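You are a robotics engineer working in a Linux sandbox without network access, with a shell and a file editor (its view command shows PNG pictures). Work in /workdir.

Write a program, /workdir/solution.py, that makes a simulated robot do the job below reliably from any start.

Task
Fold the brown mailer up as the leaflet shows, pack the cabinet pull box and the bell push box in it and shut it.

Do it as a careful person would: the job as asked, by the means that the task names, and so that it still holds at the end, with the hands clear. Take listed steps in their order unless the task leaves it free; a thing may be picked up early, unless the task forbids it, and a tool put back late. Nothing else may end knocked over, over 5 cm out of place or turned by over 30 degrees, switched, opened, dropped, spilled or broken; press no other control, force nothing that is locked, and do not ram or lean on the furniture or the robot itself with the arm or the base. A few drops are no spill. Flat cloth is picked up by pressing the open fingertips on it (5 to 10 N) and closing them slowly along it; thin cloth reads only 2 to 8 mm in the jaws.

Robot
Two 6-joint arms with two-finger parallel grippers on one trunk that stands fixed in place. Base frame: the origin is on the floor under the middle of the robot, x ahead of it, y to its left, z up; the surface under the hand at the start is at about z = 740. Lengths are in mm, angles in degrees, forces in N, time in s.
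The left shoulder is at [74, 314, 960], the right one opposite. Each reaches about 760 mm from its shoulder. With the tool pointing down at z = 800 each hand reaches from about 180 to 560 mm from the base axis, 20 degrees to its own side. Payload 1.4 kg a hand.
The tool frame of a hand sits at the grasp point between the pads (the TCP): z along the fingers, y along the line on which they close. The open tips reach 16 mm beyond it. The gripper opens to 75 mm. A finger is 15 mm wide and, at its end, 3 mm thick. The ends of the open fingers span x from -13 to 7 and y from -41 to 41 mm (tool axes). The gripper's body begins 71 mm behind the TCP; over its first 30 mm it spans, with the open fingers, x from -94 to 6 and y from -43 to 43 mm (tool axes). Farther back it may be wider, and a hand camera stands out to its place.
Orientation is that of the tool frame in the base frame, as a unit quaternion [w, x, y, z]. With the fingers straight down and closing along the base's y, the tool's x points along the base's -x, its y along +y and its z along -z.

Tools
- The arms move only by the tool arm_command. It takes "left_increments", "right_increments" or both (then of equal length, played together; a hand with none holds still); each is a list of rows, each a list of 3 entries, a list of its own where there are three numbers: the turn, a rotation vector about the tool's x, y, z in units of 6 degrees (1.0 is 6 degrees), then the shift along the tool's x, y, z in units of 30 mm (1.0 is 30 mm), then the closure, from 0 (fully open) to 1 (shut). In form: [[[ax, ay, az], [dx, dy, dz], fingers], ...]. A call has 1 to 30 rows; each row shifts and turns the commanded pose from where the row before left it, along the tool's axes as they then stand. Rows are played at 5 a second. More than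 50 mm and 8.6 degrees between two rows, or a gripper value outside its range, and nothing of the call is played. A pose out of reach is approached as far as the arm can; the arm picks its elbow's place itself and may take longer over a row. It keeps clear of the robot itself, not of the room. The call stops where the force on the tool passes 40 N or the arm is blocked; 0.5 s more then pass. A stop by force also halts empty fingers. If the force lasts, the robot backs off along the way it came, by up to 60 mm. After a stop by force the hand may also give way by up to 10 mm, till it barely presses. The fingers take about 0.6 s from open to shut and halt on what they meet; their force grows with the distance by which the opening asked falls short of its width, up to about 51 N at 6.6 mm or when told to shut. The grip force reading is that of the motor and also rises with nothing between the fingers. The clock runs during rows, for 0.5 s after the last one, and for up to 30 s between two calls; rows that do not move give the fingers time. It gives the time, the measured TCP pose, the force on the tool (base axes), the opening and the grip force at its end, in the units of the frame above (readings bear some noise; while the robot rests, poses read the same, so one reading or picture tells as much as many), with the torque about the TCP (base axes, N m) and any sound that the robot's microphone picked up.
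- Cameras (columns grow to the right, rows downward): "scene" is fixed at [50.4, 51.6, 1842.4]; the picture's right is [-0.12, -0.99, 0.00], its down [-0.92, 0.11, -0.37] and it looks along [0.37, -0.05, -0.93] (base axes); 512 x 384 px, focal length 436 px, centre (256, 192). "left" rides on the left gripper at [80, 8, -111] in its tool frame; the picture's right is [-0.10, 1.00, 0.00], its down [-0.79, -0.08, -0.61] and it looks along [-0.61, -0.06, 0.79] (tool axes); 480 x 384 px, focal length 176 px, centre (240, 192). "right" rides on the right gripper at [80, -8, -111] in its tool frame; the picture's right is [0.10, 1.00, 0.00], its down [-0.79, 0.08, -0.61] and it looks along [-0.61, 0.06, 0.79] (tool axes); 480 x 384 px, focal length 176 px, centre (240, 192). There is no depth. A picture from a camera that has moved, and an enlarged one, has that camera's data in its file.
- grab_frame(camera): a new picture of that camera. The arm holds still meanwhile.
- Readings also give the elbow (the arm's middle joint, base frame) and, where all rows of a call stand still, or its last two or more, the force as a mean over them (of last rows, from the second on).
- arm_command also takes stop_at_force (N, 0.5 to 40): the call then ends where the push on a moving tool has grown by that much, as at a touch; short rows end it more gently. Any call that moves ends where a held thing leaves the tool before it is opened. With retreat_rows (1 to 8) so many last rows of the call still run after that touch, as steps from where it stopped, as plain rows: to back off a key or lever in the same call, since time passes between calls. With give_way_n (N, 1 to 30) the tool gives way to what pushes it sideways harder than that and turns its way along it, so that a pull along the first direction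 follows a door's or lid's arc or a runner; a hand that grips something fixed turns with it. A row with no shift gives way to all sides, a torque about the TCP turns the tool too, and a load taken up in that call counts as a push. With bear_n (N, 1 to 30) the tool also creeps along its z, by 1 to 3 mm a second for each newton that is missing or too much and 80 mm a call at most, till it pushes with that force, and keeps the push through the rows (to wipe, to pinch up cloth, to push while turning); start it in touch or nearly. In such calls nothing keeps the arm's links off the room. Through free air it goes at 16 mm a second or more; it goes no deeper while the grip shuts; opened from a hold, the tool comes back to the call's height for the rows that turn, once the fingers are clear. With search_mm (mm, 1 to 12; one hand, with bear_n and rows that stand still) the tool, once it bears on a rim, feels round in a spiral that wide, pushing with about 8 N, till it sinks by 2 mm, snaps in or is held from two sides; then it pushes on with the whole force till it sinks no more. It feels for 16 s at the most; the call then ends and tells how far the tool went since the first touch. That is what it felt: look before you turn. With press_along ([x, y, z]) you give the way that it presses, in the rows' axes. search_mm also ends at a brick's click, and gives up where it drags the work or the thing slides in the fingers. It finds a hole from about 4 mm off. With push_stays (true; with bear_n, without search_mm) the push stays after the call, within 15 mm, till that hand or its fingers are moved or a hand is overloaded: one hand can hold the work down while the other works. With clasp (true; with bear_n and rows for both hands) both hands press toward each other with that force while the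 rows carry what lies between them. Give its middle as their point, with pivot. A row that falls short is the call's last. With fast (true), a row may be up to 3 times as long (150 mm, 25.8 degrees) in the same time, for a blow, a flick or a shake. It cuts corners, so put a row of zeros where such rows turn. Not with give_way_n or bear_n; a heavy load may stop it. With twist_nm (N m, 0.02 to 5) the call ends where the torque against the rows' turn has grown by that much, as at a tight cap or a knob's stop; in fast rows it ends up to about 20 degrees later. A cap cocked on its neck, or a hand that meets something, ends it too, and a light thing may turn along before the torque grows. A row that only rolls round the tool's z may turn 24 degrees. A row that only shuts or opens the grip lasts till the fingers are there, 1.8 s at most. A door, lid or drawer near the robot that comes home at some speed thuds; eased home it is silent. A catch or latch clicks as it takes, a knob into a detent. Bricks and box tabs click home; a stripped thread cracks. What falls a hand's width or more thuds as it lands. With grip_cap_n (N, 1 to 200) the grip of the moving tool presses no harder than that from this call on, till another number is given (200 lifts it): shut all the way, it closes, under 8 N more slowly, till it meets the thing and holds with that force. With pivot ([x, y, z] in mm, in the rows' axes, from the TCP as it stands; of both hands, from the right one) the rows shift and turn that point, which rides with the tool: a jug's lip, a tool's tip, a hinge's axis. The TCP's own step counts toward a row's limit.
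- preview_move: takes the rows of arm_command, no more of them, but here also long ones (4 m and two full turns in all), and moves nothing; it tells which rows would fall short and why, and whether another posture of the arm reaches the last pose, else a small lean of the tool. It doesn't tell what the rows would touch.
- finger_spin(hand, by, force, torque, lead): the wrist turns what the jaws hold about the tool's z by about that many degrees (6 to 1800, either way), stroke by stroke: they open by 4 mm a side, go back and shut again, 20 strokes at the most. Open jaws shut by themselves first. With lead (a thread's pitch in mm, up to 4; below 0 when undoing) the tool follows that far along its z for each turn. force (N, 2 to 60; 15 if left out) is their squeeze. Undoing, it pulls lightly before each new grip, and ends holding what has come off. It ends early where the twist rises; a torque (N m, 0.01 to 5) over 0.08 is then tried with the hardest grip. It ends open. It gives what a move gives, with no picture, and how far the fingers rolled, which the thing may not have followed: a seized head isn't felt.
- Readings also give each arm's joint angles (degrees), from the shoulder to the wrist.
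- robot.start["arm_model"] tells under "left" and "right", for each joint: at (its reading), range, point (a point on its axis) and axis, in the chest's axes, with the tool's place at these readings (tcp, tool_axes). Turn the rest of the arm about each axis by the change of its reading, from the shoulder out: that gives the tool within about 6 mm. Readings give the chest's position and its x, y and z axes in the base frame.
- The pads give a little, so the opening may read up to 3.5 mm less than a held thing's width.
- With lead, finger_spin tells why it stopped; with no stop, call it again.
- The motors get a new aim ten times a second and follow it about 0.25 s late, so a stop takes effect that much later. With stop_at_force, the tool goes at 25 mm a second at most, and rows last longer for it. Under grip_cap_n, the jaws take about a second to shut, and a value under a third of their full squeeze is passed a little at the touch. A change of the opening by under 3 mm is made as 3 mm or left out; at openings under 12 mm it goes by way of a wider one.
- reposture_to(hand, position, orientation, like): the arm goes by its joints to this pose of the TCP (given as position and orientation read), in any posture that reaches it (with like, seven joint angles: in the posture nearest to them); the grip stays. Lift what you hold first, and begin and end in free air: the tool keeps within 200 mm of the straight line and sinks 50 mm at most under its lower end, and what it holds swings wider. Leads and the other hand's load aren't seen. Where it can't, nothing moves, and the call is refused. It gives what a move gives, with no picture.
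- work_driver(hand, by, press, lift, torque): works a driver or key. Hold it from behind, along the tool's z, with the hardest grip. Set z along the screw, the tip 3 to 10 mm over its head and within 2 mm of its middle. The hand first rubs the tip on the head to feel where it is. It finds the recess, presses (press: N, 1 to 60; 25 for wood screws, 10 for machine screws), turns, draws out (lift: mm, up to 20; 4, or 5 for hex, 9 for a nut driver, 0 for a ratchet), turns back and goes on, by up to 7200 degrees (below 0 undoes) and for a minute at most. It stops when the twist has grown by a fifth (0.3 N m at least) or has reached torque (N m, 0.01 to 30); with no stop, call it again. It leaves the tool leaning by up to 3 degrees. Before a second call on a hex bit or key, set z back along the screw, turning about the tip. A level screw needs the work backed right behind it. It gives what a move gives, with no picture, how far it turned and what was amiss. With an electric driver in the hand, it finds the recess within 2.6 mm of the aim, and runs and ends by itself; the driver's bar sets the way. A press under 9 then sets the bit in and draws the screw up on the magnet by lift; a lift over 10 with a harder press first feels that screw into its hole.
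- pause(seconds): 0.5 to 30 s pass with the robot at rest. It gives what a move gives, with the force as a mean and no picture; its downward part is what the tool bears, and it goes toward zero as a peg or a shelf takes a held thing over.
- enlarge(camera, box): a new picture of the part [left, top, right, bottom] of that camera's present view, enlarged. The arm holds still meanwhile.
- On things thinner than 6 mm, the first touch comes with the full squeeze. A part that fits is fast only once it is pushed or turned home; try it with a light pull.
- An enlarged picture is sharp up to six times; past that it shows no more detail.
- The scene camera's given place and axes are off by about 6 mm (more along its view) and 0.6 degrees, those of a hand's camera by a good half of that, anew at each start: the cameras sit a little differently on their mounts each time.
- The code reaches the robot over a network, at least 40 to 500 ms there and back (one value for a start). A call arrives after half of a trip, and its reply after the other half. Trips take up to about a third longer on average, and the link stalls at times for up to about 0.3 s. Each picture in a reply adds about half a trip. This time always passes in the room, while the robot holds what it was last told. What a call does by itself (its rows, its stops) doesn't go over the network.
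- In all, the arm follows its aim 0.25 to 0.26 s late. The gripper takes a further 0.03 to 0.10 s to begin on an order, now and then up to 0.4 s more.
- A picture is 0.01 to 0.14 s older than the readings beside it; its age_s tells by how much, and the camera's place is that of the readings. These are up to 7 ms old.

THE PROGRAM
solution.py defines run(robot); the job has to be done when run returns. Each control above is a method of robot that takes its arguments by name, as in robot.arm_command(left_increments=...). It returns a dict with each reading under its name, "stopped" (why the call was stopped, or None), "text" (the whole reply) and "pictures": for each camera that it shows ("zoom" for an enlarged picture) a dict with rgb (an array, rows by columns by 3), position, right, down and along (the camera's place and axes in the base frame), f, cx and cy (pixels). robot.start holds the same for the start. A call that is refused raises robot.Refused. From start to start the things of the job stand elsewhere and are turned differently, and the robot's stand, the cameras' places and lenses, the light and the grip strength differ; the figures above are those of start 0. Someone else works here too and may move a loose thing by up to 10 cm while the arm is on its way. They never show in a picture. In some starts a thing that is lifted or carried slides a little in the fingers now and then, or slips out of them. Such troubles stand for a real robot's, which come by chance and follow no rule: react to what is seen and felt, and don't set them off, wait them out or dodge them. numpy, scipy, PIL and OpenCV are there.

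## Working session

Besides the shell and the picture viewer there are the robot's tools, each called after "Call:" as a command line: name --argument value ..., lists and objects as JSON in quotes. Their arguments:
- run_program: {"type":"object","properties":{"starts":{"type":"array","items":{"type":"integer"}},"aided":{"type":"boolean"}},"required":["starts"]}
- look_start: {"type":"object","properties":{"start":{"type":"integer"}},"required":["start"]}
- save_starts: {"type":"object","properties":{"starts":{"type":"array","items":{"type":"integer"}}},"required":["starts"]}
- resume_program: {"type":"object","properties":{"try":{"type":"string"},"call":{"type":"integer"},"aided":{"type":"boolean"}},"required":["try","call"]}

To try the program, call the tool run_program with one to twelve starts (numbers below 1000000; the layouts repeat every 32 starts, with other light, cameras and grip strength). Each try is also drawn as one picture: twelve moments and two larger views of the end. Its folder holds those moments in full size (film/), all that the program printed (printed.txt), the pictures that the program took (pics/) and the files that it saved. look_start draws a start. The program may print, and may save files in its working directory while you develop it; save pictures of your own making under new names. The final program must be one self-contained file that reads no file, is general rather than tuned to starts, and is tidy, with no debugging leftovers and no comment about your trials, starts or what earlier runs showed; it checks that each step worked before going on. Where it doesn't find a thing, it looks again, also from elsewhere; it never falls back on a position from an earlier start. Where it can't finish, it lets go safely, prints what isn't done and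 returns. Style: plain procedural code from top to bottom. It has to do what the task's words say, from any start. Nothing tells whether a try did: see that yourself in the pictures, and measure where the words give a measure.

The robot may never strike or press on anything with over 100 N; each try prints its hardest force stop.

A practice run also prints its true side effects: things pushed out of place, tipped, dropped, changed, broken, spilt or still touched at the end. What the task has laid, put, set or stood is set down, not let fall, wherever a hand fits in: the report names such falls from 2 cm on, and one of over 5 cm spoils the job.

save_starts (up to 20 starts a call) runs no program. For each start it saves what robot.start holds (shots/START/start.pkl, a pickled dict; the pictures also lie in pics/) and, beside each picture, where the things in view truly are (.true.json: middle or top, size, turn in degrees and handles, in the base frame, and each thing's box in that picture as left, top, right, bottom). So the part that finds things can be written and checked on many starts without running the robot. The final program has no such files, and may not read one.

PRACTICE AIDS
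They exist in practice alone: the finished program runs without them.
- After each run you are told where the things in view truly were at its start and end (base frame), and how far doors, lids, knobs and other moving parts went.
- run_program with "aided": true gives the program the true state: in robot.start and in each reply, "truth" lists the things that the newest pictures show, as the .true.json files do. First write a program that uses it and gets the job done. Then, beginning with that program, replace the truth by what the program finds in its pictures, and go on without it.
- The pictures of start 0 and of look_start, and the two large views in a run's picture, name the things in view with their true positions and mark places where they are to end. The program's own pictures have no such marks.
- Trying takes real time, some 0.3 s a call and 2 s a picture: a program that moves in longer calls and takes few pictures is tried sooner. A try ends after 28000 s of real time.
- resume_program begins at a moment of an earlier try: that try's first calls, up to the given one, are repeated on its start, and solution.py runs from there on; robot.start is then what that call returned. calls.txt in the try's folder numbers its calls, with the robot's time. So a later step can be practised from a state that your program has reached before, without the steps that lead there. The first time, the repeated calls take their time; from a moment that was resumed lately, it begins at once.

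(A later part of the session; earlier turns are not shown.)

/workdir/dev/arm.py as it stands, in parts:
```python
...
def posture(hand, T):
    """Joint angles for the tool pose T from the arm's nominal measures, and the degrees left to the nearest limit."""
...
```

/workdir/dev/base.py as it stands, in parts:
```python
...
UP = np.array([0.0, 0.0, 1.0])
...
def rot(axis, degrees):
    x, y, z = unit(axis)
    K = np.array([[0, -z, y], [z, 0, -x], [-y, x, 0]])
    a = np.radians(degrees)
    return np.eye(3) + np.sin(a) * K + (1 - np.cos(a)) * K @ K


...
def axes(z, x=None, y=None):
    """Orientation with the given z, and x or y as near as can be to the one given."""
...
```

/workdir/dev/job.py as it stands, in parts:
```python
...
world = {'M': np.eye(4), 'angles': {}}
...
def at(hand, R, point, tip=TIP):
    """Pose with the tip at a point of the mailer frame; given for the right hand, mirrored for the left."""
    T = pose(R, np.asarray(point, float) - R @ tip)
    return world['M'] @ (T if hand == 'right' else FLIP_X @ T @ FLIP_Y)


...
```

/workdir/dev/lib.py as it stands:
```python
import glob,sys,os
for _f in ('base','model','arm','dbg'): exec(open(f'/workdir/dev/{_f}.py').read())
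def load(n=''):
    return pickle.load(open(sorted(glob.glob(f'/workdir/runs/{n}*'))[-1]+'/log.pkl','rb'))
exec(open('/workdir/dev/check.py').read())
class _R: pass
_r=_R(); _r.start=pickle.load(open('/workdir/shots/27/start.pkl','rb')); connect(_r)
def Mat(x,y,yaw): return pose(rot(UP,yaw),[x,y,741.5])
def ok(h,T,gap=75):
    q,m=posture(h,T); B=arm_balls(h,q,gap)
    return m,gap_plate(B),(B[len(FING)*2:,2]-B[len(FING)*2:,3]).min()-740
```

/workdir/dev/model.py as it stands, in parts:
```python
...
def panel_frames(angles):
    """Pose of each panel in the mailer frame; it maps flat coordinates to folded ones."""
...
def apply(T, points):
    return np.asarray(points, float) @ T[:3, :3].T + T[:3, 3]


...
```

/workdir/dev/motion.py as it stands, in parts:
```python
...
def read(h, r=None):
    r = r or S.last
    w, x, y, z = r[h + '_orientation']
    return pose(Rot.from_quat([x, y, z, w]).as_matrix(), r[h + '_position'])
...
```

Call:
resume_program --try "036_start27" --call 281 --aided true

```text
start 27: the program ran to its end; ended at 541 s after 21 calls; force stops 0; side effects: none; picture: runs/037_start27/film.png
truly, at the start (base frame, mm): brown mailer middle [400.0, 18.0, 741.0], turned -85.0 degrees; cabinet pull box middle [483.0, 303.0, 750.0], turned 154.0 degrees; brown mailer inside top [404.0, 18.0, 743.0], turned -85.0 degrees; bell push box middle [556.0, -218.0, 750.0], turned -144.0 degrees; brown mailer left inner wall middle [384.0, 223.0, 741.0], turned to 0.0 degrees (shut 90.0, open 0.0); brown mailer right inner wall middle [417.0, -186.0, 741.0], turned to 0.0 degrees (shut 90.0, open 0.0); brown mailer left wall top middle [387.0, 186.0, 741.0], turned to 0.0 degrees (shut 90.0, open 0.0); brown mailer right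 wall top middle [414.0, -150.0, 741.0], turned to 0.0 degrees (shut 90.0, open 0.0); leaflet middle [755.0, -404.0, 873.0], turned -91.0 degrees; brown mailer left outer wall middle [390.0, 150.0, 741.0], turned to 0.0 degrees (shut 90.0, open 0.0); brown mailer right front ear middle [317.0, -112.0, 741.0], turned to -0.0 degrees (shut 90.0, open 0.0)
truly, at the end (base frame, mm): brown mailer middle [434.0, -53.0, 741.0], turned -82.0 degrees; cabinet pull box middle [403.0, 520.0, 750.0], turned -180.0 degrees; brown mailer inside top [437.0, -52.0, 743.0], turned -82.0 degrees; bell push box middle [558.0, -218.0, 750.0], turned -144.0 degrees; brown mailer right wall top middle [446.0, -147.0, 809.0], turned to 89.1 degrees (shut 90.0, open 0.0); brown mailer left inner wall middle [406.0, 151.0, 742.0], turned to 0.1 degrees (shut 90.0, open 0.0); brown mailer right outer wall middle [447.0, -150.0, 775.0], turned to 89.6 degrees (shut 90.0, open 0.0); brown mailer right lid wing middle [515.0, -155.0, 869.0], turned to -0.8 degrees (shut 90.0, open 0.0); brown mailer right inner wall middle [446.0, -143.0, 776.0], turned to 90.3 degrees (shut 90.0, open 0.0); brown mailer left wall top middle [411.0, 115.0, 742.0], turned to 0.1 degrees (shut 90.0, open 0.0); brown mailer front wall middle [371.0, -61.0, 775.0], turned to 87.8 degrees (shut 90.0, open 0.0); brown mailer left lid wing middle [486.0, 67.0, 869.0], turned to -3.9 degrees (shut 90.0, open 0.0); brown mailer left outer wall middle [416.0, 78.0, 742.0], turned to 0.0 degrees (shut 90.0, open 0.0); brown mailer left front ear middle [386.0, 35.0, 775.0], turned to 92.7 degrees (shut 90.0, open 0.0); brown mailer left back ear middle [459.0, 64.0, 774.0], turned to 50.9 degrees (shut 90.0, open 0.0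); brown mailer tuck flap middle [504.0, -43.0, 958.0], turned to 0.2 degrees (shut 90.0, open 0.0)
truly, parts that move: brown mailer left inner wall turns from 90 (shut) to 0 (open) degrees: 0 at the start, 0 to 0.1 on the way, 0.1 at the end; brown mailer right inner wall turns from 90 (shut) to 0 (open) degrees: 0 at the start, 0 to 109.6 on the way, 90.3 at the end; brown mailer left wall top turns from 90 (shut) to 0 (open) degrees: 0 at the start, 0 to 0.1 on the way, 0.1 at the end; brown mailer right wall top turns from 90 (shut) to 0 (open) degrees: 0 at the start, 0 to 91.8 on the way, 89.1 at the end; brown mailer left outer wall turns from 90 (shut) to 0 (open) degrees: 0 at the start, 0 to 1.1 on the way, 0 at the end; brown mailer right front ear turns from 90 (shut) to 0 (open) degrees: -0 at the start, -0 to 89.9 on the way, 89.5 at the end; brown mailer left back ear turns from 90 (shut) to 0 (open) degrees: 85.8 at the start, 50.9 to 90 on the way, 50.9 at the end; brown mailer right outer wall turns from 90 (shut) to 0 (open) degrees: 89.9 at the start, 88.8 to 90.4 on the way, 89.6 at the end
up r tip=[ 87.5 -35.4  84.3] err=[-1.9  1.5 -3.7] F=[-0.8 -1.5 -0.9] g=30 446,-2,742,-88,1 back=89 front=87 LBE=86 LFE=93 LW=-4 RFE=90 RI=102 RO=90 RT=77
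444,-7,741,-87,0 back=88 front=87 LBE=51 LFE=93 LW=-4 RFE=90 RI=102 RO=90 RT=77
over r tip=[ 92.9 -10.2  81. ] err=[-1.1 -0.2  1. ] F=[ 1.6  1.2 -0.3] g=0 444,-7,741,-87,0 back=88 front=87 LBE=51 LFE=93 LW=-4 RFE=90 RI=102 RO=90 RT=77
  >> heard: click, click
press 3 r tip=[ 93.8 -13.3  70.1] err=[-0.2 -3.3  2.1] F=[-0.5 -0.1  8.7] g=0 444,-7,741,-87,0 back=88 front=88 LBE=51 LFE=93 LW=-4 RFE=90 RI=99 RO=90 RT=80
press 8 r tip=[ 93.1 -14.5  69.3] err=[-0.9 -4.5  1.3] F=[-0.2  0.1 11.3] g=0 444,-7,741,-87,0 back=88 front=88 LBE=51 LFE=93 LW=-4 RFE=90 RI=99 RO=90 RT=80
press 14 r tip=[113.4 -58.4  20.8] err=[ 19.4 -48.4 -47.2] F=[ 0.2 -0.4 -0.7] g=0 434,-37,741,-86,0 back=88 front=88 LBE=51 LFE=93 RFE=90 RI=90 RO=90 RT=89
press 22 r tip=[119.5 -75.2   9.8] err=[ 25.5 -65.2 -58.2] F=[-0.5 -0.2  2.3] g=0 422,-48,741,-88,0 back=88 front=88 LBE=51 LFE=93 RFE=90 RI=90 RO=90 RT=89
1, -2.04]
left_wrist_torque: [0.05, -0.04, 0.05]
left_finger_gap: 37.0
left_finger_force: 0.0
left_joint angles: [-15.8, 0.2, 0.0, 110.0, 69.6, 92.3, -19.4]
left_elbow: [80.2, 306.1, 1224.2]
right_position: [375.3, -125.6, 766.6]
right_orientation: [0.055, -0.051, 0.996, -0.053]
right_ft_force: [-0.5, -0.2, 2.3]
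right_mean force: [0.82, 0.09, 2.62]
right_wrist_torque: [0.0, -0.08, 0.04]
right_finger_gap: 0.0
right_finger_force: 39.0
right_joint angles: [29.9, 39.7, 0.0, 101.7, 35.7, 98.3, 23.9]
right_elbow: [223.1, -206.0, 1163.1]
right joints allow a turn about the tool's z of: [90.0, -150.0]
chest position: [-0.1, -0.0, 960.0]
chest axes: [[1.0, 0.0, 0.0], [0.0, 1.0, 0.0], [0.0, 0.0, 1.0]]
['stopped', 'text', 't', 'chest position', 'chest axes', 'truth', 'arm_model', "left joints allow a turn about the tool's z of", "right joints allow a turn about the tool's z of", 'stopped in row 6 (right hand)', 'pictures', 'heard']
off r tip=[ 92.3  -8.6 137.9] err=[-1.7  1.4 -2.1] F=[-0.7 -0.7 -3.2] g=0 434,-53,741,-82,0 back=88 front=88 LBE=51 LFE=93 LW=-4 RFE=90 RI=90 RO=90 RT=89
434,-53,741,-82,0 front=88 LBE=51 LFE=93 LW=-4 RFE=90 RI=90 RO=90 RT=89
[pressed call 302 t=540] 434,-53,741,-82,0 front=88 LBE=51 LFE=93 LW=-4 RFE=90 RI=90 RO=90 RT=89
```

```bash
cd /workdir
cat > t.py <<'E'
exec(open('/workdir/dev/lib.py').read()); exec(open('/workdir/dev/job.py').read())
BOX={'front':90,'back':90}
for s in ('left','right'): BOX.update({s+' front ear':90,s+' back ear':90,s+' outer':90,s+' top':90,s+' inner':90})
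def clamp(h,th,psi,s=72,x=62):
    F=panel_frames({'back':90,'lid':th})['lid']
    return at(h,F[:3,:3]@rot(UP,psi)@axes([-1,0,0],x=[0,-1,0]),apply(F,[x,128.3+s,1.5]))
for M in [(435,10,-90),(435,-60,-90),(435,10,-75),(435,10,-60),(435,60,-60),(400,0,-70),(470,0,-70)]:
    world['M']=Mat(*M)
    for psi in (0,10,18):
        print(M,psi,[tuple(int(v) for v in ok('left',clamp('left',th,psi),7)) for th in (0,25,50,70)], posture('left',clamp('left',0,psi))[0].round(), posture('left',clamp('left',70,psi))[0].round())
E
python3 t.py
```

```text
(435, 10, -90) 0 [(4, 123, 35), (4, 128, 32), (-3, 121, 32), (-13, 91, 34)] [  6.  49. 110. -69.   6.   0.] [   8.   58.  133. -101.    8.  -70.]
(435, 10, -90) 10 [(10, 157, 59), (13, 182, 54), (16, 114, 47), (-5, 81, 42)] [  8.  40.  99.   4.  13. -53.] [ 11.  52. 142. -94.  21. -79.]
(435, 10, -90) 18 [(18, 158, 80), (22, 192, 73), (27, 106, 61), (-6, 61, 49)] [  9.  39.  93.  22.  20. -62.] [ 14.  49. 147. -94.  32. -81.]
(435, -60, -90) 0 [(13, 119, 35), (11, 125, 32), (0, 119, 32), (-9, 90, 34)] [ 15.  51. 106. -67.  15.   0.] [ 20.  58. 129. -98.  20. -70.]
(435, -60, -90) 10 [(17, 153, 59), (22, 172, 54), (15, 112, 47), (-5, 84, 42)] [ 16.  42. 101. -21.  19. -31.] [ 23.  53. 136. -94.  33. -76.]
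(435, -60, -90) 18 [(23, 156, 80), (30, 183, 73), (23, 105, 61), (-4, 65, 49)] [ 18.  40.  95.   2.  25. -44.] [ 27.  50. 141. -92.  44. -77.]
(435, 10, -75) 0 [(8, 150, 35), (-2, 107, 32), (-16, 68, 32), (-26, 54, 34)] [  6.  42. 128. -80.  21.   0.] [  14.   59.  145. -115.   29.  -70.]
(435, 10, -75) 10 [(22, 179, 59), (25, 117, 54), (-1, 53, 47), (-23, 28, 42)] [  8.  31. 125. -41.  25. -23.] [  20.   55.  151. -112.   44.  -74.]
(435, 10, -75) 18 [(27, 204, 80), (34, 132, 73), (7, 51, 61), (-22, 11, 49)] [  9.  26. 120. -18.  30. -34.] [  25.   53.  155. -110.   57.  -75.]
(435, 10, -60) 0 [(-2, 93, 35), (-12, 50, 32), (-26, 16, 32), (-37, 9, 34)] [  9.  37. 144. -91.  39.   0.] [  26.   63.  153. -125.   56.  -70.]
(435, 10, -60) 10 [(26, 121, 59), (11, 66, 54), (-13, 9, 47), (-32, -8, 42)] [ 11.  24. 142. -61.  42. -11.] [  34.   58.  156. -121.   73.  -71.]
(435, 10, -60) 18 [(37, 150, 80), (23, 88, 73), (-1, 16, 61), (-27, -20, 49)] [ 12.  18. 138. -40.  45. -19.] [  40.   54.  157. -115.   87.  -71.]
(435, 60, -60) 0 [(-3, 92, 35), (-14, 48, 32), (-31, 12, 32), (-43, 7, 34)] [ -0.  36. 145. -91.  30.   0.] [  14.   65.  156. -131.   44.  -70.]
(435, 60, -60) 10 [(30, 123, 59), (12, 66, 54), (-17, 4, 47), (-40, -14, 42)] [  2.  23. 143. -57.  33. -16.] [  22.   62.  160. -128.   62.  -72.]
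(435, 60, -60) 18 [(35, 155, 80), (20, 88, 73), (-5, 13, 61), (-36, -27, 49)] [  4.  16. 138. -34.  38. -25.] [  29.   58.  162. -124.   76.  -72.]
(400, 0, -70) 0 [(-1, 101, 35), (-12, 54, 32), (-27, 16, 32), (-39, 8, 34)] [  9.  37. 142. -89.  29.   0.] [  23.   63.  154. -128.   43.  -70.]
(400, 0, -70) 10 [(30, 129, 59), (14, 69, 54), (-14, 6, 47), (-36, -13, 42)] [ 11.  24. 140. -55.  32. -16.] [  30.   60.  159. -125.   60.  -72.]
(400, 0, -70) 18 [(34, 160, 80), (23, 89, 73), (-2, 13, 61), (-33, -29, 49)] [ 13.  18. 135. -33.  37. -26.] [  37.   57.  161. -121.   74.  -73.]
(470, 0, -70) 0 [(10, 151, 35), (0, 120, 32), (-11, 83, 32), (-21, 69, 34)] [  8.  43. 124. -77.  28.   0.] [  18.   58.  141. -109.   38.  -70.]
(470, 0, -70) 10 [(28, 185, 59), (24, 129, 54), (1, 70, 47), (-18, 47, 42)] [  9.  34. 122. -45.  31. -17.] [  23.   54.  146. -106.   52.  -73.]
(470, 0, -70) 18 [(33, 208, 80), (39, 143, 73), (10, 67, 61), (-15, 32, 49)] [ 11.  29. 117. -24.  35. -28.] [  28.   51.  149. -103.   65.  -74.]
```

```bash
cd /workdir; python3 - <<'E'
s=open('t.py').read()
s=s[:s.index("for M in")]
s+='''
for M in [(435,10,-100),(435,-40,-100),(470,0,-90),(470,-40,-90),(470,-40,-100),(450,-40,-105),(500,-40,-90)]:
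    world['M']=Mat(*M)
    for psi in (12,22,30):
        print(M,psi,[int(ok('left',clamp('left',th,psi),7)[0]) for th in (0,25,50,70)], posture('left',clamp('left',0,psi))[0].round(), posture('left',clamp('left',70,psi))[0].round(), 'R',[int(ok('right',clamp('right',0,psi,72,x),7)[0]) for x in (62,140)])
'''
open('t.py','w').write(s)
E
python3 t.py
```

```text
(435, 10, -100) 12 [10, 9, 8, 8] [  9.  57.  61.  66.  12. -95.] [  8.  48. 134. -69.  11. -93.] R [21, 13]
(435, 10, -100) 22 [20, 20, 21, 9] [ 11.  53.  63.  61.  22. -88.] [ 11.  46. 141. -78.  23. -89.] R [29, 22]
(435, 10, -100) 30 [20, 29, 31, 5] [ 13.  51.  62.  62.  30. -84.] [ 15.  44. 146. -82.  35. -87.] R [36, 30]
(435, -40, -100) 12 [10, 13, 15, 8] [ 15.  52.  73.  34.  13. -68.] [ 17.  52. 131. -80.  18. -83.] R [15, 10]
(435, -40, -100) 22 [20, 24, 27, 6] [ 17.  52.  67.  46.  23. -73.] [ 20.  48. 138. -82.  32. -83.] R [24, 20]
(435, -40, -100) 30 [20, 33, 38, 5] [ 19.  51.  62.  52.  31. -73.] [ 24.  45. 142. -83.  43. -83.] R [32, 28]
(470, 0, -90) 12 [12, 16, 19, 1] [  9.  46.  86.  13.  15. -54.] [ 12.  52. 134. -86.  24. -80.] R [12, 10]
(470, 0, -90) 22 [22, 27, 32, 1] [ 11.  46.  77.  32.  24. -64.] [ 16.  48. 140. -86.  38. -81.] R [22, 20]
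(470, 0, -90) 30 [30, 36, 38, 1] [ 12.  46.  72.  41.  32. -66.] [ 20.  46. 144. -87.  50. -81.] R [30, 25]
(470, -40, -90) 12 [15, 20, 25, 1] [ 13.  47.  88.  -2.  18. -41.] [ 19.  53. 132. -86.  30. -77.] R [10, -2]
(470, -40, -90) 22 [24, 31, 33, 2] [ 15.  46.  78.  23.  27. -54.] [ 23.  49. 137. -86.  44. -79.] R [20, 13]
(470, -40, -90) 30 [29, 40, 38, 3] [ 17.  47.  71.  35.  34. -58.] [ 27.  47. 140. -85.  56. -79.] R [28, 18]
(470, -40, -100) 12 [10, 12, 13, 14] [ 14.  63.  52.  48.  13. -73.] [ 15.  53. 123. -72.  17. -84.] R [15, 10]
(470, -40, -100) 22 [6, 23, 26, 13] [ 16.  63.  44.  59.  23. -75.] [ 18.  49. 130. -74.  30. -84.] R [24, 20]
(470, -40, -100) 30 [2, 32, 36, 12] [ 17.  65.  36.  66.  31. -75.] [ 21.  47. 134. -76.  41. -84.] R [32, 28]
(450, -40, -105) 12 [0, 9, 9, 9] [ 15.  74.  29.  78.  12. -91.] [ 15.  52. 123. -64.  12. -91.] R [19, 11]
(450, -40, -105) 22 [0, 20, 21, 17] [ 17.  70.  31.  75.  22. -86.] [ 17.  48. 130. -70.  24. -88.] R [27, 21]
(450, -40, -105) 30 [0, 29, 31, 14] [ 18.  70.  26.  78.  30. -83.] [ 20.  46. 135. -73.  35. -87.] R [35, 30]
(500, -40, -90) 12 [15, 20, 24, 7] [ 12.  53.  76.   6.  17. -43.] [ 17.  54. 125. -80.  29. -78.] R [10, -20]
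(500, -40, -90) 22 [22, 30, 36, 8] [ 14.  54.  64.  31.  26. -56.] [ 21.  50. 130. -80.  42. -79.] R [17, 4]
(500, -40, -90) 30 [14, 39, 42, 9] [ 16.  56.  55.  43.  34. -60.] [ 25.  48. 133. -79.  54. -80.] R [14, 6]
```

```bash
cd /workdir; ls; wc -l dev/*.py
```

```text
__pycache__
b.sh
dev
dry.py
film.py
p.sh
pics
rect.py
runs
sheet.py
shots
solution.py
start0
t.py
tab.py
  221 dev/arm.py
   64 dev/base.py
   20 dev/cal2.py
   41 dev/calstudy.py
   37 dev/check.py
   85 dev/dbg.py
   18 dev/e1.py
   62 dev/e10.py
   18 dev/e11.py
   27 dev/e12.py
   22 dev/e13.py
   15 dev/e14.py
   23 dev/e15.py
   20 dev/e16.py
   28 dev/e17.py
   30 dev/e18.py
   12 dev/e19.py
   23 dev/e2.py
   19 dev/e3.py
   30 dev/e4.py
   11 dev/e5.py
   36 dev/e6.py
   30 dev/e7.py
   42 dev/e8.py
   38 dev/e9.py
   48 dev/flatfit.py
   27 dev/fric.py
  307 dev/job.py
   11 dev/lib.py
   98 dev/model.py
   67 dev/motion.py
 1530 total
```

```bash
cd /workdir; cat dev/base.py dev/model.py dev/arm.py
```

```text
import numpy as np
import cv2
from scipy.ndimage import map_coordinates
from scipy.optimize import least_squares
from scipy.spatial.transform import Rotation

HANDS = ('left', 'right')
SIDE = {'left': -1, 'right': 1}          # sign of X in the mailer frame
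OTHER = {'left': 'right', 'right': 'left'}
UP = np.array([0.0, 0.0, 1.0])


# ---------------------------------------------------------------- geometry
def unit(v):
    v = np.asarray(v, float)
    return v / np.linalg.norm(v)


def pose(R, p):
    T = np.eye(4)
    T[:3, :3], T[:3, 3] = R, p
    return T


def inv(T):
    return pose(T[:3, :3].T, -T[:3, :3].T @ T[:3, 3])


def rot(axis, degrees):
    x, y, z = unit(axis)
    K = np.array([[0, -z, y], [z, 0, -x], [-y, x, 0]])
    a = np.radians(degrees)
    return np.eye(3) + np.sin(a) * K + (1 - np.cos(a)) * K @ K


def rotvec(R):
    return np.degrees(Rotation.from_matrix(R).as_rotvec())


def twist(d):
    """Pose from a shift (mm) and a rotation vector (degrees)."""
    return pose(Rotation.from_rotvec(np.radians(d[3:])).as_matrix(), d[:3])


def shifted(T, v):
    return pose(T[:3, :3], T[:3, 3] + v)


def axes(z, x=None, y=None):
    """Orientation with the given z, and x or y as near as can be to the one given."""
    z = unit(z)
    if x is not None:
        y = np.cross(z, x)
    x = unit(np.cross(y, z))
    return np.column_stack([x, np.cross(z, x), z])


def between(A, B, s):
    turn = Rotation.from_rotvec(np.radians(rotvec(A[:3, :3].T @ B[:3, :3])) * s).as_matrix()
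    return pose(A[:3, :3] @ turn, A[:3, 3] + s * (B[:3, 3] - A[:3, 3]))


def apart(A, B):
    return np.linalg.norm(B[:3, 3] - A[:3, 3]), np.linalg.norm(rotvec(A[:3, :3].T @ B[:3, :3]))

# ---------------------------------------------------------------- the mailer's shape
# Mailer frame: origin in the middle of the floor (mid thickness), X along its length,
# Y toward the lid, Z up.  Outlines are given for the flat blank.
CARD = 3.0
HALF_X, HALF_Y, WALL = 98.2, 61.5, 66.8


def mirrored(points, sx=1, sy=1):
    return [(sx * x, sy * y) for x, y in points]


def make_panels():
    """name -> (parent, point on the hinge, hinge axis, outline); positive angles fold up."""
    ear = [(94.9, 64.2), (148, 64.6), (151.6, 68), (151.6, 110), (126.7, 123.8), (94.9, 125.8)]
    wing = [(87.1, 130.2), (100, 133.5), (113, 141), (129, 158), (144.2, 181.3), (144.2, 220.2), (87.1, 240.5)]
    corner = [(59.1 + 23 * np.cos(a), 284.8 + 23 * np.sin(a)) for a in np.radians([0, 22, 45, 68, 90])]
    notch = [(10.5 * np.cos(a), -127.7 + 10.5 * np.sin(a)) for a in np.radians([180, 135, 90, 45, 0])]
    flap = [(82.1, 247.6)] + corner
    panels = {
        'floor': (None, (0, 0), (1, 0), [(-HALF_X, -HALF_Y), (HALF_X, -HALF_Y), (HALF_X, HALF_Y), (-HALF_X, HALF_Y)]),
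        'front': ('floor', (0, -HALF_Y), (-1, 0), [(-94.9, -127.7)] + notch + [(94.9, -127.7), (94.9, -HALF_Y), (-94.9, -HALF_Y)]),
        'back': ('floor', (0, HALF_Y), (1, 0), [(-94.9, HALF_Y), (94.9, HALF_Y), (94.9, 128.3), (-94.9, 128.3)]),
        'lid': ('back', (0, 128.3), (1, 0), [(-87.1, 128.3), (87.1, 128.3), (87.1, 247.6), (-87.1, 247.6)]),
        'flap': ('lid', (0, 247.6), (1, 0), flap + mirrored(flap, -1)[::-1]),
    }
    for side, s in (('left', -1), ('right', 1)):
        for name, parent, x, outline in (
                ('front ear', 'front', 94.9, mirrored(ear, 1, -1)[::-1]),
                ('back ear', 'back', 94.9, ear),
                ('wing', 'lid', 87.1, wing),
                ('outer', 'floor', HALF_X, [(HALF_X, -62.3), (165.2, -62.3), (165.2, 62.3), (HALF_X, 62.3)]),
                ('top', side + ' outer', 165.2, [(165.2, -59), (172, -58.7), (172, 58.7), (165.2, 59)]),
                ('inner', side + ' top', 172, [(172, -58.7), (235.8, -55.5), (235.8, 55.5), (172, 58.7)])):
            panels[side + ' ' + name] = (parent, (s * x, 0), (0, -s), mirrored(outline, s)[::s])
    return {k: (p, np.array([*at, 0.0]), np.array([*ax, 0.0]), np.array(o, float)) for k, (p, at, ax, o) in panels.items()}


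PANELS = make_panels()
HINGES = [k for k in PANELS if k != 'floor']
SLOTS = [np.array([(x - 2.4, y - 12.8), (x - 2.4, y + 12.8), (x + 2.4, y + 12.8), (x + 2.4, y - 12.8)])
         for x in (-91.2, 91.2) for y in (-32.1, 32.1)]


def panel_frames(angles):
    """Pose of each panel in the mailer frame; it maps flat coordinates to folded ones."""
    frames = {'floor': np.eye(4)}
    for name in HINGES:
        parent, at, axis, _ = PANELS[name]
        R = rot(axis, angles.get(name, 0.0))
        frames[name] = frames[parent] @ pose(R, at - R @ at)
    return frames


def inside(outline, xy):
    x, y = xy[..., 0, None], xy[..., 1, None]
    a, b = outline, np.roll(outline, -1, 0)
    crosses = (a[:, 1] > y) != (b[:, 1] > y)
    at = a[:, 0] + (y - a[:, 1]) * (b[:, 0] - a[:, 0]) / (b[:, 1] - a[:, 1] + 1e-12)
    return (crosses & (x < at)).sum(-1) % 2 == 1


def make_rim(spacing=5.0):
    """Points along all cut edges: panel number, flat place, outward normal."""
    names = list(PANELS)
    rim = []
    for k, name in enumerate(names):
        for outline in [PANELS[name][3]] + (SLOTS if name == 'floor' else []):
            for a, b in zip(outline, np.roll(outline, -1, 0)):
                length = np.linalg.norm(b - a)
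                if length < 7:
                    continue
                n = max(1, int(length / spacing))
                t = (b - a) / length
                for s in (np.arange(n) + 0.5) / n:
                    rim.append([k, *(a + s * (b - a)), 0, t[1], -t[0], 0])
    rim = np.array(rim)
    covered = lambda d: np.any([inside(PANELS[n][3], rim[:, 1:3] + d * rim[:, 4:6]) for n in names], 0)
    in_slot = np.any([inside(s, rim[:, 1:3] + 0.5 * rim[:, 4:6]) for s in SLOTS], 0)
    keep = ~covered(0.5) | in_slot
    return rim[keep, 0].astype(int), rim[keep, 1:4], rim[keep, 4:7], (covered(4.0) & ~in_slot)[keep]


RIM_PANEL, RIM_AT, RIM_OUT, RIM_SLIT = make_rim()


def camera_pose(pic):
    R = np.column_stack([pic['right'], pic['down'], pic['along']])
    return pose(Rotation.from_matrix(R).as_matrix(), pic['position'])


def apply(T, points):
    return np.asarray(points, float) @ T[:3, :3].T + T[:3, 3]


def to_pixels(pic, q):
    """Camera coordinates -> array column and row."""
    return q[..., :2] / np.maximum(q[..., 2:], 1.0) * pic['f'] + [pic['cx'] - 0.5, pic['cy'] - 0.5]


# ---------------------------------------------------------------- arms
JOINTS = [0, 1, 3, 4, 5, 6]                       # the third listed joint is a dummy
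LAG = np.array([0.3, 1.0, 0.8, 0.65, 0.7, 0.6])   # degrees by which friction keeps a joint behind
STIFF = np.radians([80, 80, 80, 10, 10, 10]) * 1000   # N mm per degree
BACKLASH = np.array([0, 0, 0, 0.24, 0.17, 0.15])
robot = None
last = {}                                         # newest readings
arms = {}


def forward(hand, q):
    """Tool pose, joint axes and joint points for the joint angles q."""
    arm = arms[hand]
    T, ax, pt = np.eye(4), [], []
    for a, p, turn in zip(arm['axis'], arm['point'], q - arm['at']):
        ax.append(T[:3, :3] @ a)
        pt.append(T[:3, :3] @ p + T[:3, 3])
        R = rot(a, turn)
        T = T @ pose(R, p - R @ p)
    return T @ arm['tool'], np.array(ax), np.array(pt)


def inverse(hand, T, q, limits=True):
    """Joint angles near q for the tool pose T, and by how much (mm) they miss it."""
    q = np.array(q, float)
    low, high = arms[hand]['range'].T
    for _ in range(40):
        P, ax, pt = forward(hand, q)
        e = np.r_[T[:3, 3] - P[:3, 3], 2.6 * rotvec(T[:3, :3] @ P[:3, :3].T)]
        if np.linalg.norm(e) < 0.02:
            break
        J = np.vstack([np.cross(ax, P[:3, 3] - pt).T, 149 * ax.T])
        step = np.degrees(np.linalg.solve(J.T @ J + 20 * np.eye(6), J.T @ e))
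        q += step * min(1, 25 / np.abs(step).max())
        if limits:
            q = np.clip(q, low, high)
    return q, np.linalg.norm(e)


def read_pose(hand):
    w, x, y, z = last[hand + '_orientation']
    return pose(Rotation.from_quat([x, y, z, w]).as_matrix(), last[hand + '_position'])


def read_joints(hand):
    return inverse(hand, read_pose(hand), np.array(last[hand + '_joint angles'])[JOINTS], False)[0]


def joint_error(hand, q, offset=None):
    """True minus read joint angles: the zero offsets, and the play taken up by the hand's weight."""
    T, ax, pt = forward(hand, q)
    weight = np.cross(T[:3, :3] @ [-35, 0, -90] + T[:3, 3] - pt, [0, 0, -0.007])
    play = BACKLASH * np.tanh((weight * ax).sum(1) / 0.1)
    return (arms[hand]['offset'] if offset is None else offset) + play


def tool_pose(hand):
    """Where the tool truly is."""
    q = read_joints(hand)
    return forward(hand, q + joint_error(hand, q))[0]


def connect(the_robot):
    global robot
    robot = the_robot
    last.update(robot.start)
    chest = np.array(last['chest position'])
    for hand in HANDS:
        m = robot.start['arm_model'][hand]
        arms[hand] = {k: np.array(m[k], float)[JOINTS] for k in ('axis', 'point', 'at', 'range')}
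        arm = arms[hand]
        arm['axis'] /= np.linalg.norm(arm['axis'], axis=1, keepdims=True)
        arm['point'] += chest
        arm['tool'] = pose(Rotation.from_matrix(np.array(m['tool_axes']).T).as_matrix(), m['tcp'] + chest)
        arm.update(offset=np.zeros(6), mount=np.zeros(6), grip=0.0, trim=np.zeros(6), way=np.zeros(6),
                   lean=np.zeros(6), push=np.zeros(3), tip=TIP)
        arm['sent'] = read_pose(hand)
        arm['q'] = read_joints(hand)


def aim(hand):
    """The true pose that the hand was last sent to."""
    q = arms[hand]['q']
    return forward(hand, q + joint_error(hand, q))[0]


def row_to(hand, q):
    """Command that takes the hand to the read joint angles q, leading each joint by its friction."""
    arm = arms[hand]
    T, ax, pt = forward(hand, q)
    lean = np.cross(ax, apply(T, arm['tip']) - pt) @ arm['push'] / STIFF
    arm['way'] = np.clip(arm['way'] + (q + lean - arm['q'] - arm['lean']) / 0.25, -1, 1)
    arm.update(q=q, lean=lean)
    return forward(hand, q + lean + LAG * arm['way'] + arm['trim'])[0], float(np.clip(arm['grip'], 0, 1))


def send(commands, **options):
    """Plays the commands as rows; false where the robot stopped or could not follow them."""
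    rows = {hand: [] for hand in commands}
    for step in zip(*commands.values()):
        gaps = np.array([apart(arms[hand]['sent'], T) for hand, (T, _) in zip(commands, step)]).max(0)
        n = 1 + int(max(gaps[0] / 48, gaps[1] / 8.3))
        for hand, (T, grip) in zip(commands, step):
            for left in range(n, 0, -1):
                D = inv(arms[hand]['sent']) @ between(arms[hand]['sent'], T, 1 / left)
                arms[hand]['sent'] = arms[hand]['sent'] @ D
                rows[hand].append([(rotvec(D[:3, :3]) / 6).tolist(), (D[:3, 3] / 30).tolist(), grip])
            arms[hand]['sent'] = T
    for i in range(0, len(next(iter(rows.values()))), 30):
        reply = robot.arm_command(**{h + '_increments': r[i:i + 30] for h, r in rows.items()}, **options)
        last.update(reply)
        remarks(reply)
        if reply['stopped'] or 'out of reach' in reply['text']:
            for hand in HANDS if reply['stopped'] else rows:
                relax(hand)
            return False
    return True


def relax(hand):
    """Makes the place where the hand is its commanded one."""
    T = read_pose(hand)
    arms[hand].update(sent=T, q=read_joints(hand), trim=np.zeros(6), way=np.zeros(6), lean=np.zeros(6), push=np.zeros(3))
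    try:
        last.update(robot.reposture_to(hand=hand, position=last[hand + '_position'], orientation=last[hand + '_orientation']))
    except robot.Refused as why:
        print('  >> relax', why)


def move(paths, step=30.0, turn=6.0, grip=None, rest=0, push=None, gap=None, **options):
    """Takes hands along true poses (hand -> pose or list of poses), in rows of at most step mm."""
    paths = {h: [p] if isinstance(p, np.ndarray) else list(p) for h, p in paths.items()}
    rows = {h: [] for h in paths}
    now = {h: aim(h) for h in paths}
    if grip is not None:
        for h in paths:
            arms[h]['grip'] = grip
    for goals in zip(*paths.values()):
        gaps = np.array([apart(now[h], T) for h, T in zip(paths, goals)]).max(0)
        more = {h: (push or {}).get(h, arms[h]['push']) - arms[h]['push'] for h in paths}
        n = max(1, int(np.ceil(max(gaps[0] / step, gaps[1] / turn, max(map(np.linalg.norm, more.values())) / 3))))
        for h, T in zip(paths, goals):
            for k in range(1, n + 1):
                if gap is not None:
                    arms[h]['grip'] += (1 - gap / 75 - arms[h]['grip']) / (n + 1 - k)
                arms[h]['push'] = arms[h]['push'] + more[h] / n
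                error = joint_error(h, arms[h]['q'])
                q, miss = inverse(h, between(now[h], T, k / n), arms[h]['q'] + error)
                if miss > 2 and k == n:
                    print('out of reach', h, T[:3, 3].round(), round(miss), q.round())
                rows[h].append(row_to(h, q - joint_error(h, q - error)))
            now[h] = T
    for h in paths:
        rows[h] += [row_to(h, arms[h]['q']) for _ in range(rest)]
    return send(rows, **options)


def settle(*hands, within=1.0, tries=4):
    """Trims the command till the hands have truly got to where they were sent."""
    for _ in range(tries):
        rows = {}
        for hand in hands:
            arm = arms[hand]
            if apart(aim(hand), tool_pose(hand))[0] > within:
                miss = arm['q'] - read_joints(hand)
                off = np.abs(miss) > 0.12
                back = off & (np.sign(miss) * arm['way'] < 0.9)
                arm['way'] = np.where(off, np.sign(miss), arm['way'])
                arm['trim'] = np.clip(arm['trim'] + np.where(off & ~back, miss, 0), -1.5, 1.5)
                rows[hand] = [row_to(hand, arm['q']) for _ in range(2)]
        if not rows:
            break
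        send(rows)


TIP = np.array([1.5, 0.0, 15.0])                 # end of the shut fingers, tool frame


def tip_at(M, point, z, x=None, y=None, tip=TIP):
    """Tool pose with its tip at a point of the frame M, with axes given in that frame."""
    R = axes(z, x, y)
    return M @ pose(R, np.asarray(point, float) - R @ tip)


def posture(hand, T):
    """Joint angles for the tool pose T from the arm's nominal measures, and the degrees left to the nearest limit."""
    s = SIDE[hand]
    wrist = T[:3, :3] @ [-44.3, 0, -166] + T[:3, 3] - [60, -300 * s, 960]
    yaw = np.degrees(np.arctan2(wrist[1], wrist[0]))
    R = rot(UP, -yaw) @ T[:3, :3]
    pitch = np.degrees(np.arctan2(R[0, 2], R[2, 2]))
    pitch += 360 * (pitch < -60)
    out = np.hypot(*wrist[:2]) - 20 - 74 * np.sin(np.radians(pitch))
    up = wrist[2] - 74 * np.cos(np.radians(pitch))
    span = np.hypot(out, up)
    bend = np.arccos(np.clip((span ** 2 - 264 ** 2 - 252.3 ** 2) / (2 * 264 * 252.3), -1, 1))
    shoulder = np.degrees(np.arctan2(out, up) - np.arctan2(252.3 * np.sin(bend), 264 + 252.3 * np.cos(bend)))
    elbow = np.degrees(bend) + 13.76
    q = np.array([s * yaw, shoulder, elbow, pitch - shoulder - elbow,
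                  90 - s * np.degrees(np.arcsin(R[1, 2])), s * np.degrees(np.arctan2(R[1, 0], R[1, 1]))])
    low, high = arms[hand]['range'].T
    return q, min((q - low).min(), (high - q).min(), (512 - span) / 2)


def swing(goals, grip=None, rest=0):
    """Takes hands to true poses in free air, by their joints."""
    ends = {}
    for hand, T in goals.items():
        q = inverse(hand, T, posture(hand, T)[0])[0]
        ends[hand] = (arms[hand]['q'], q - joint_error(hand, q))
        if grip is not None:
            arms[hand]['grip'] = grip
    n = 1
    for hand, (a, b) in ends.items():
        poses = [forward(hand, a + s * (b - a))[0] for s in np.linspace(0, 1, 9)]
        gaps = np.array([apart(A, B) for A, B in zip(poses, poses[1:])]).max(0) * 8
        n = max(n, int(np.ceil(max(gaps[0] / 32, gaps[1] / 5.5))))
    shares = list(np.arange(1, n + 1) / n) + [1] * rest
    return send({hand: [row_to(hand, a + s * (b - a)) for s in shares] for hand, (a, b) in ends.items()})
```

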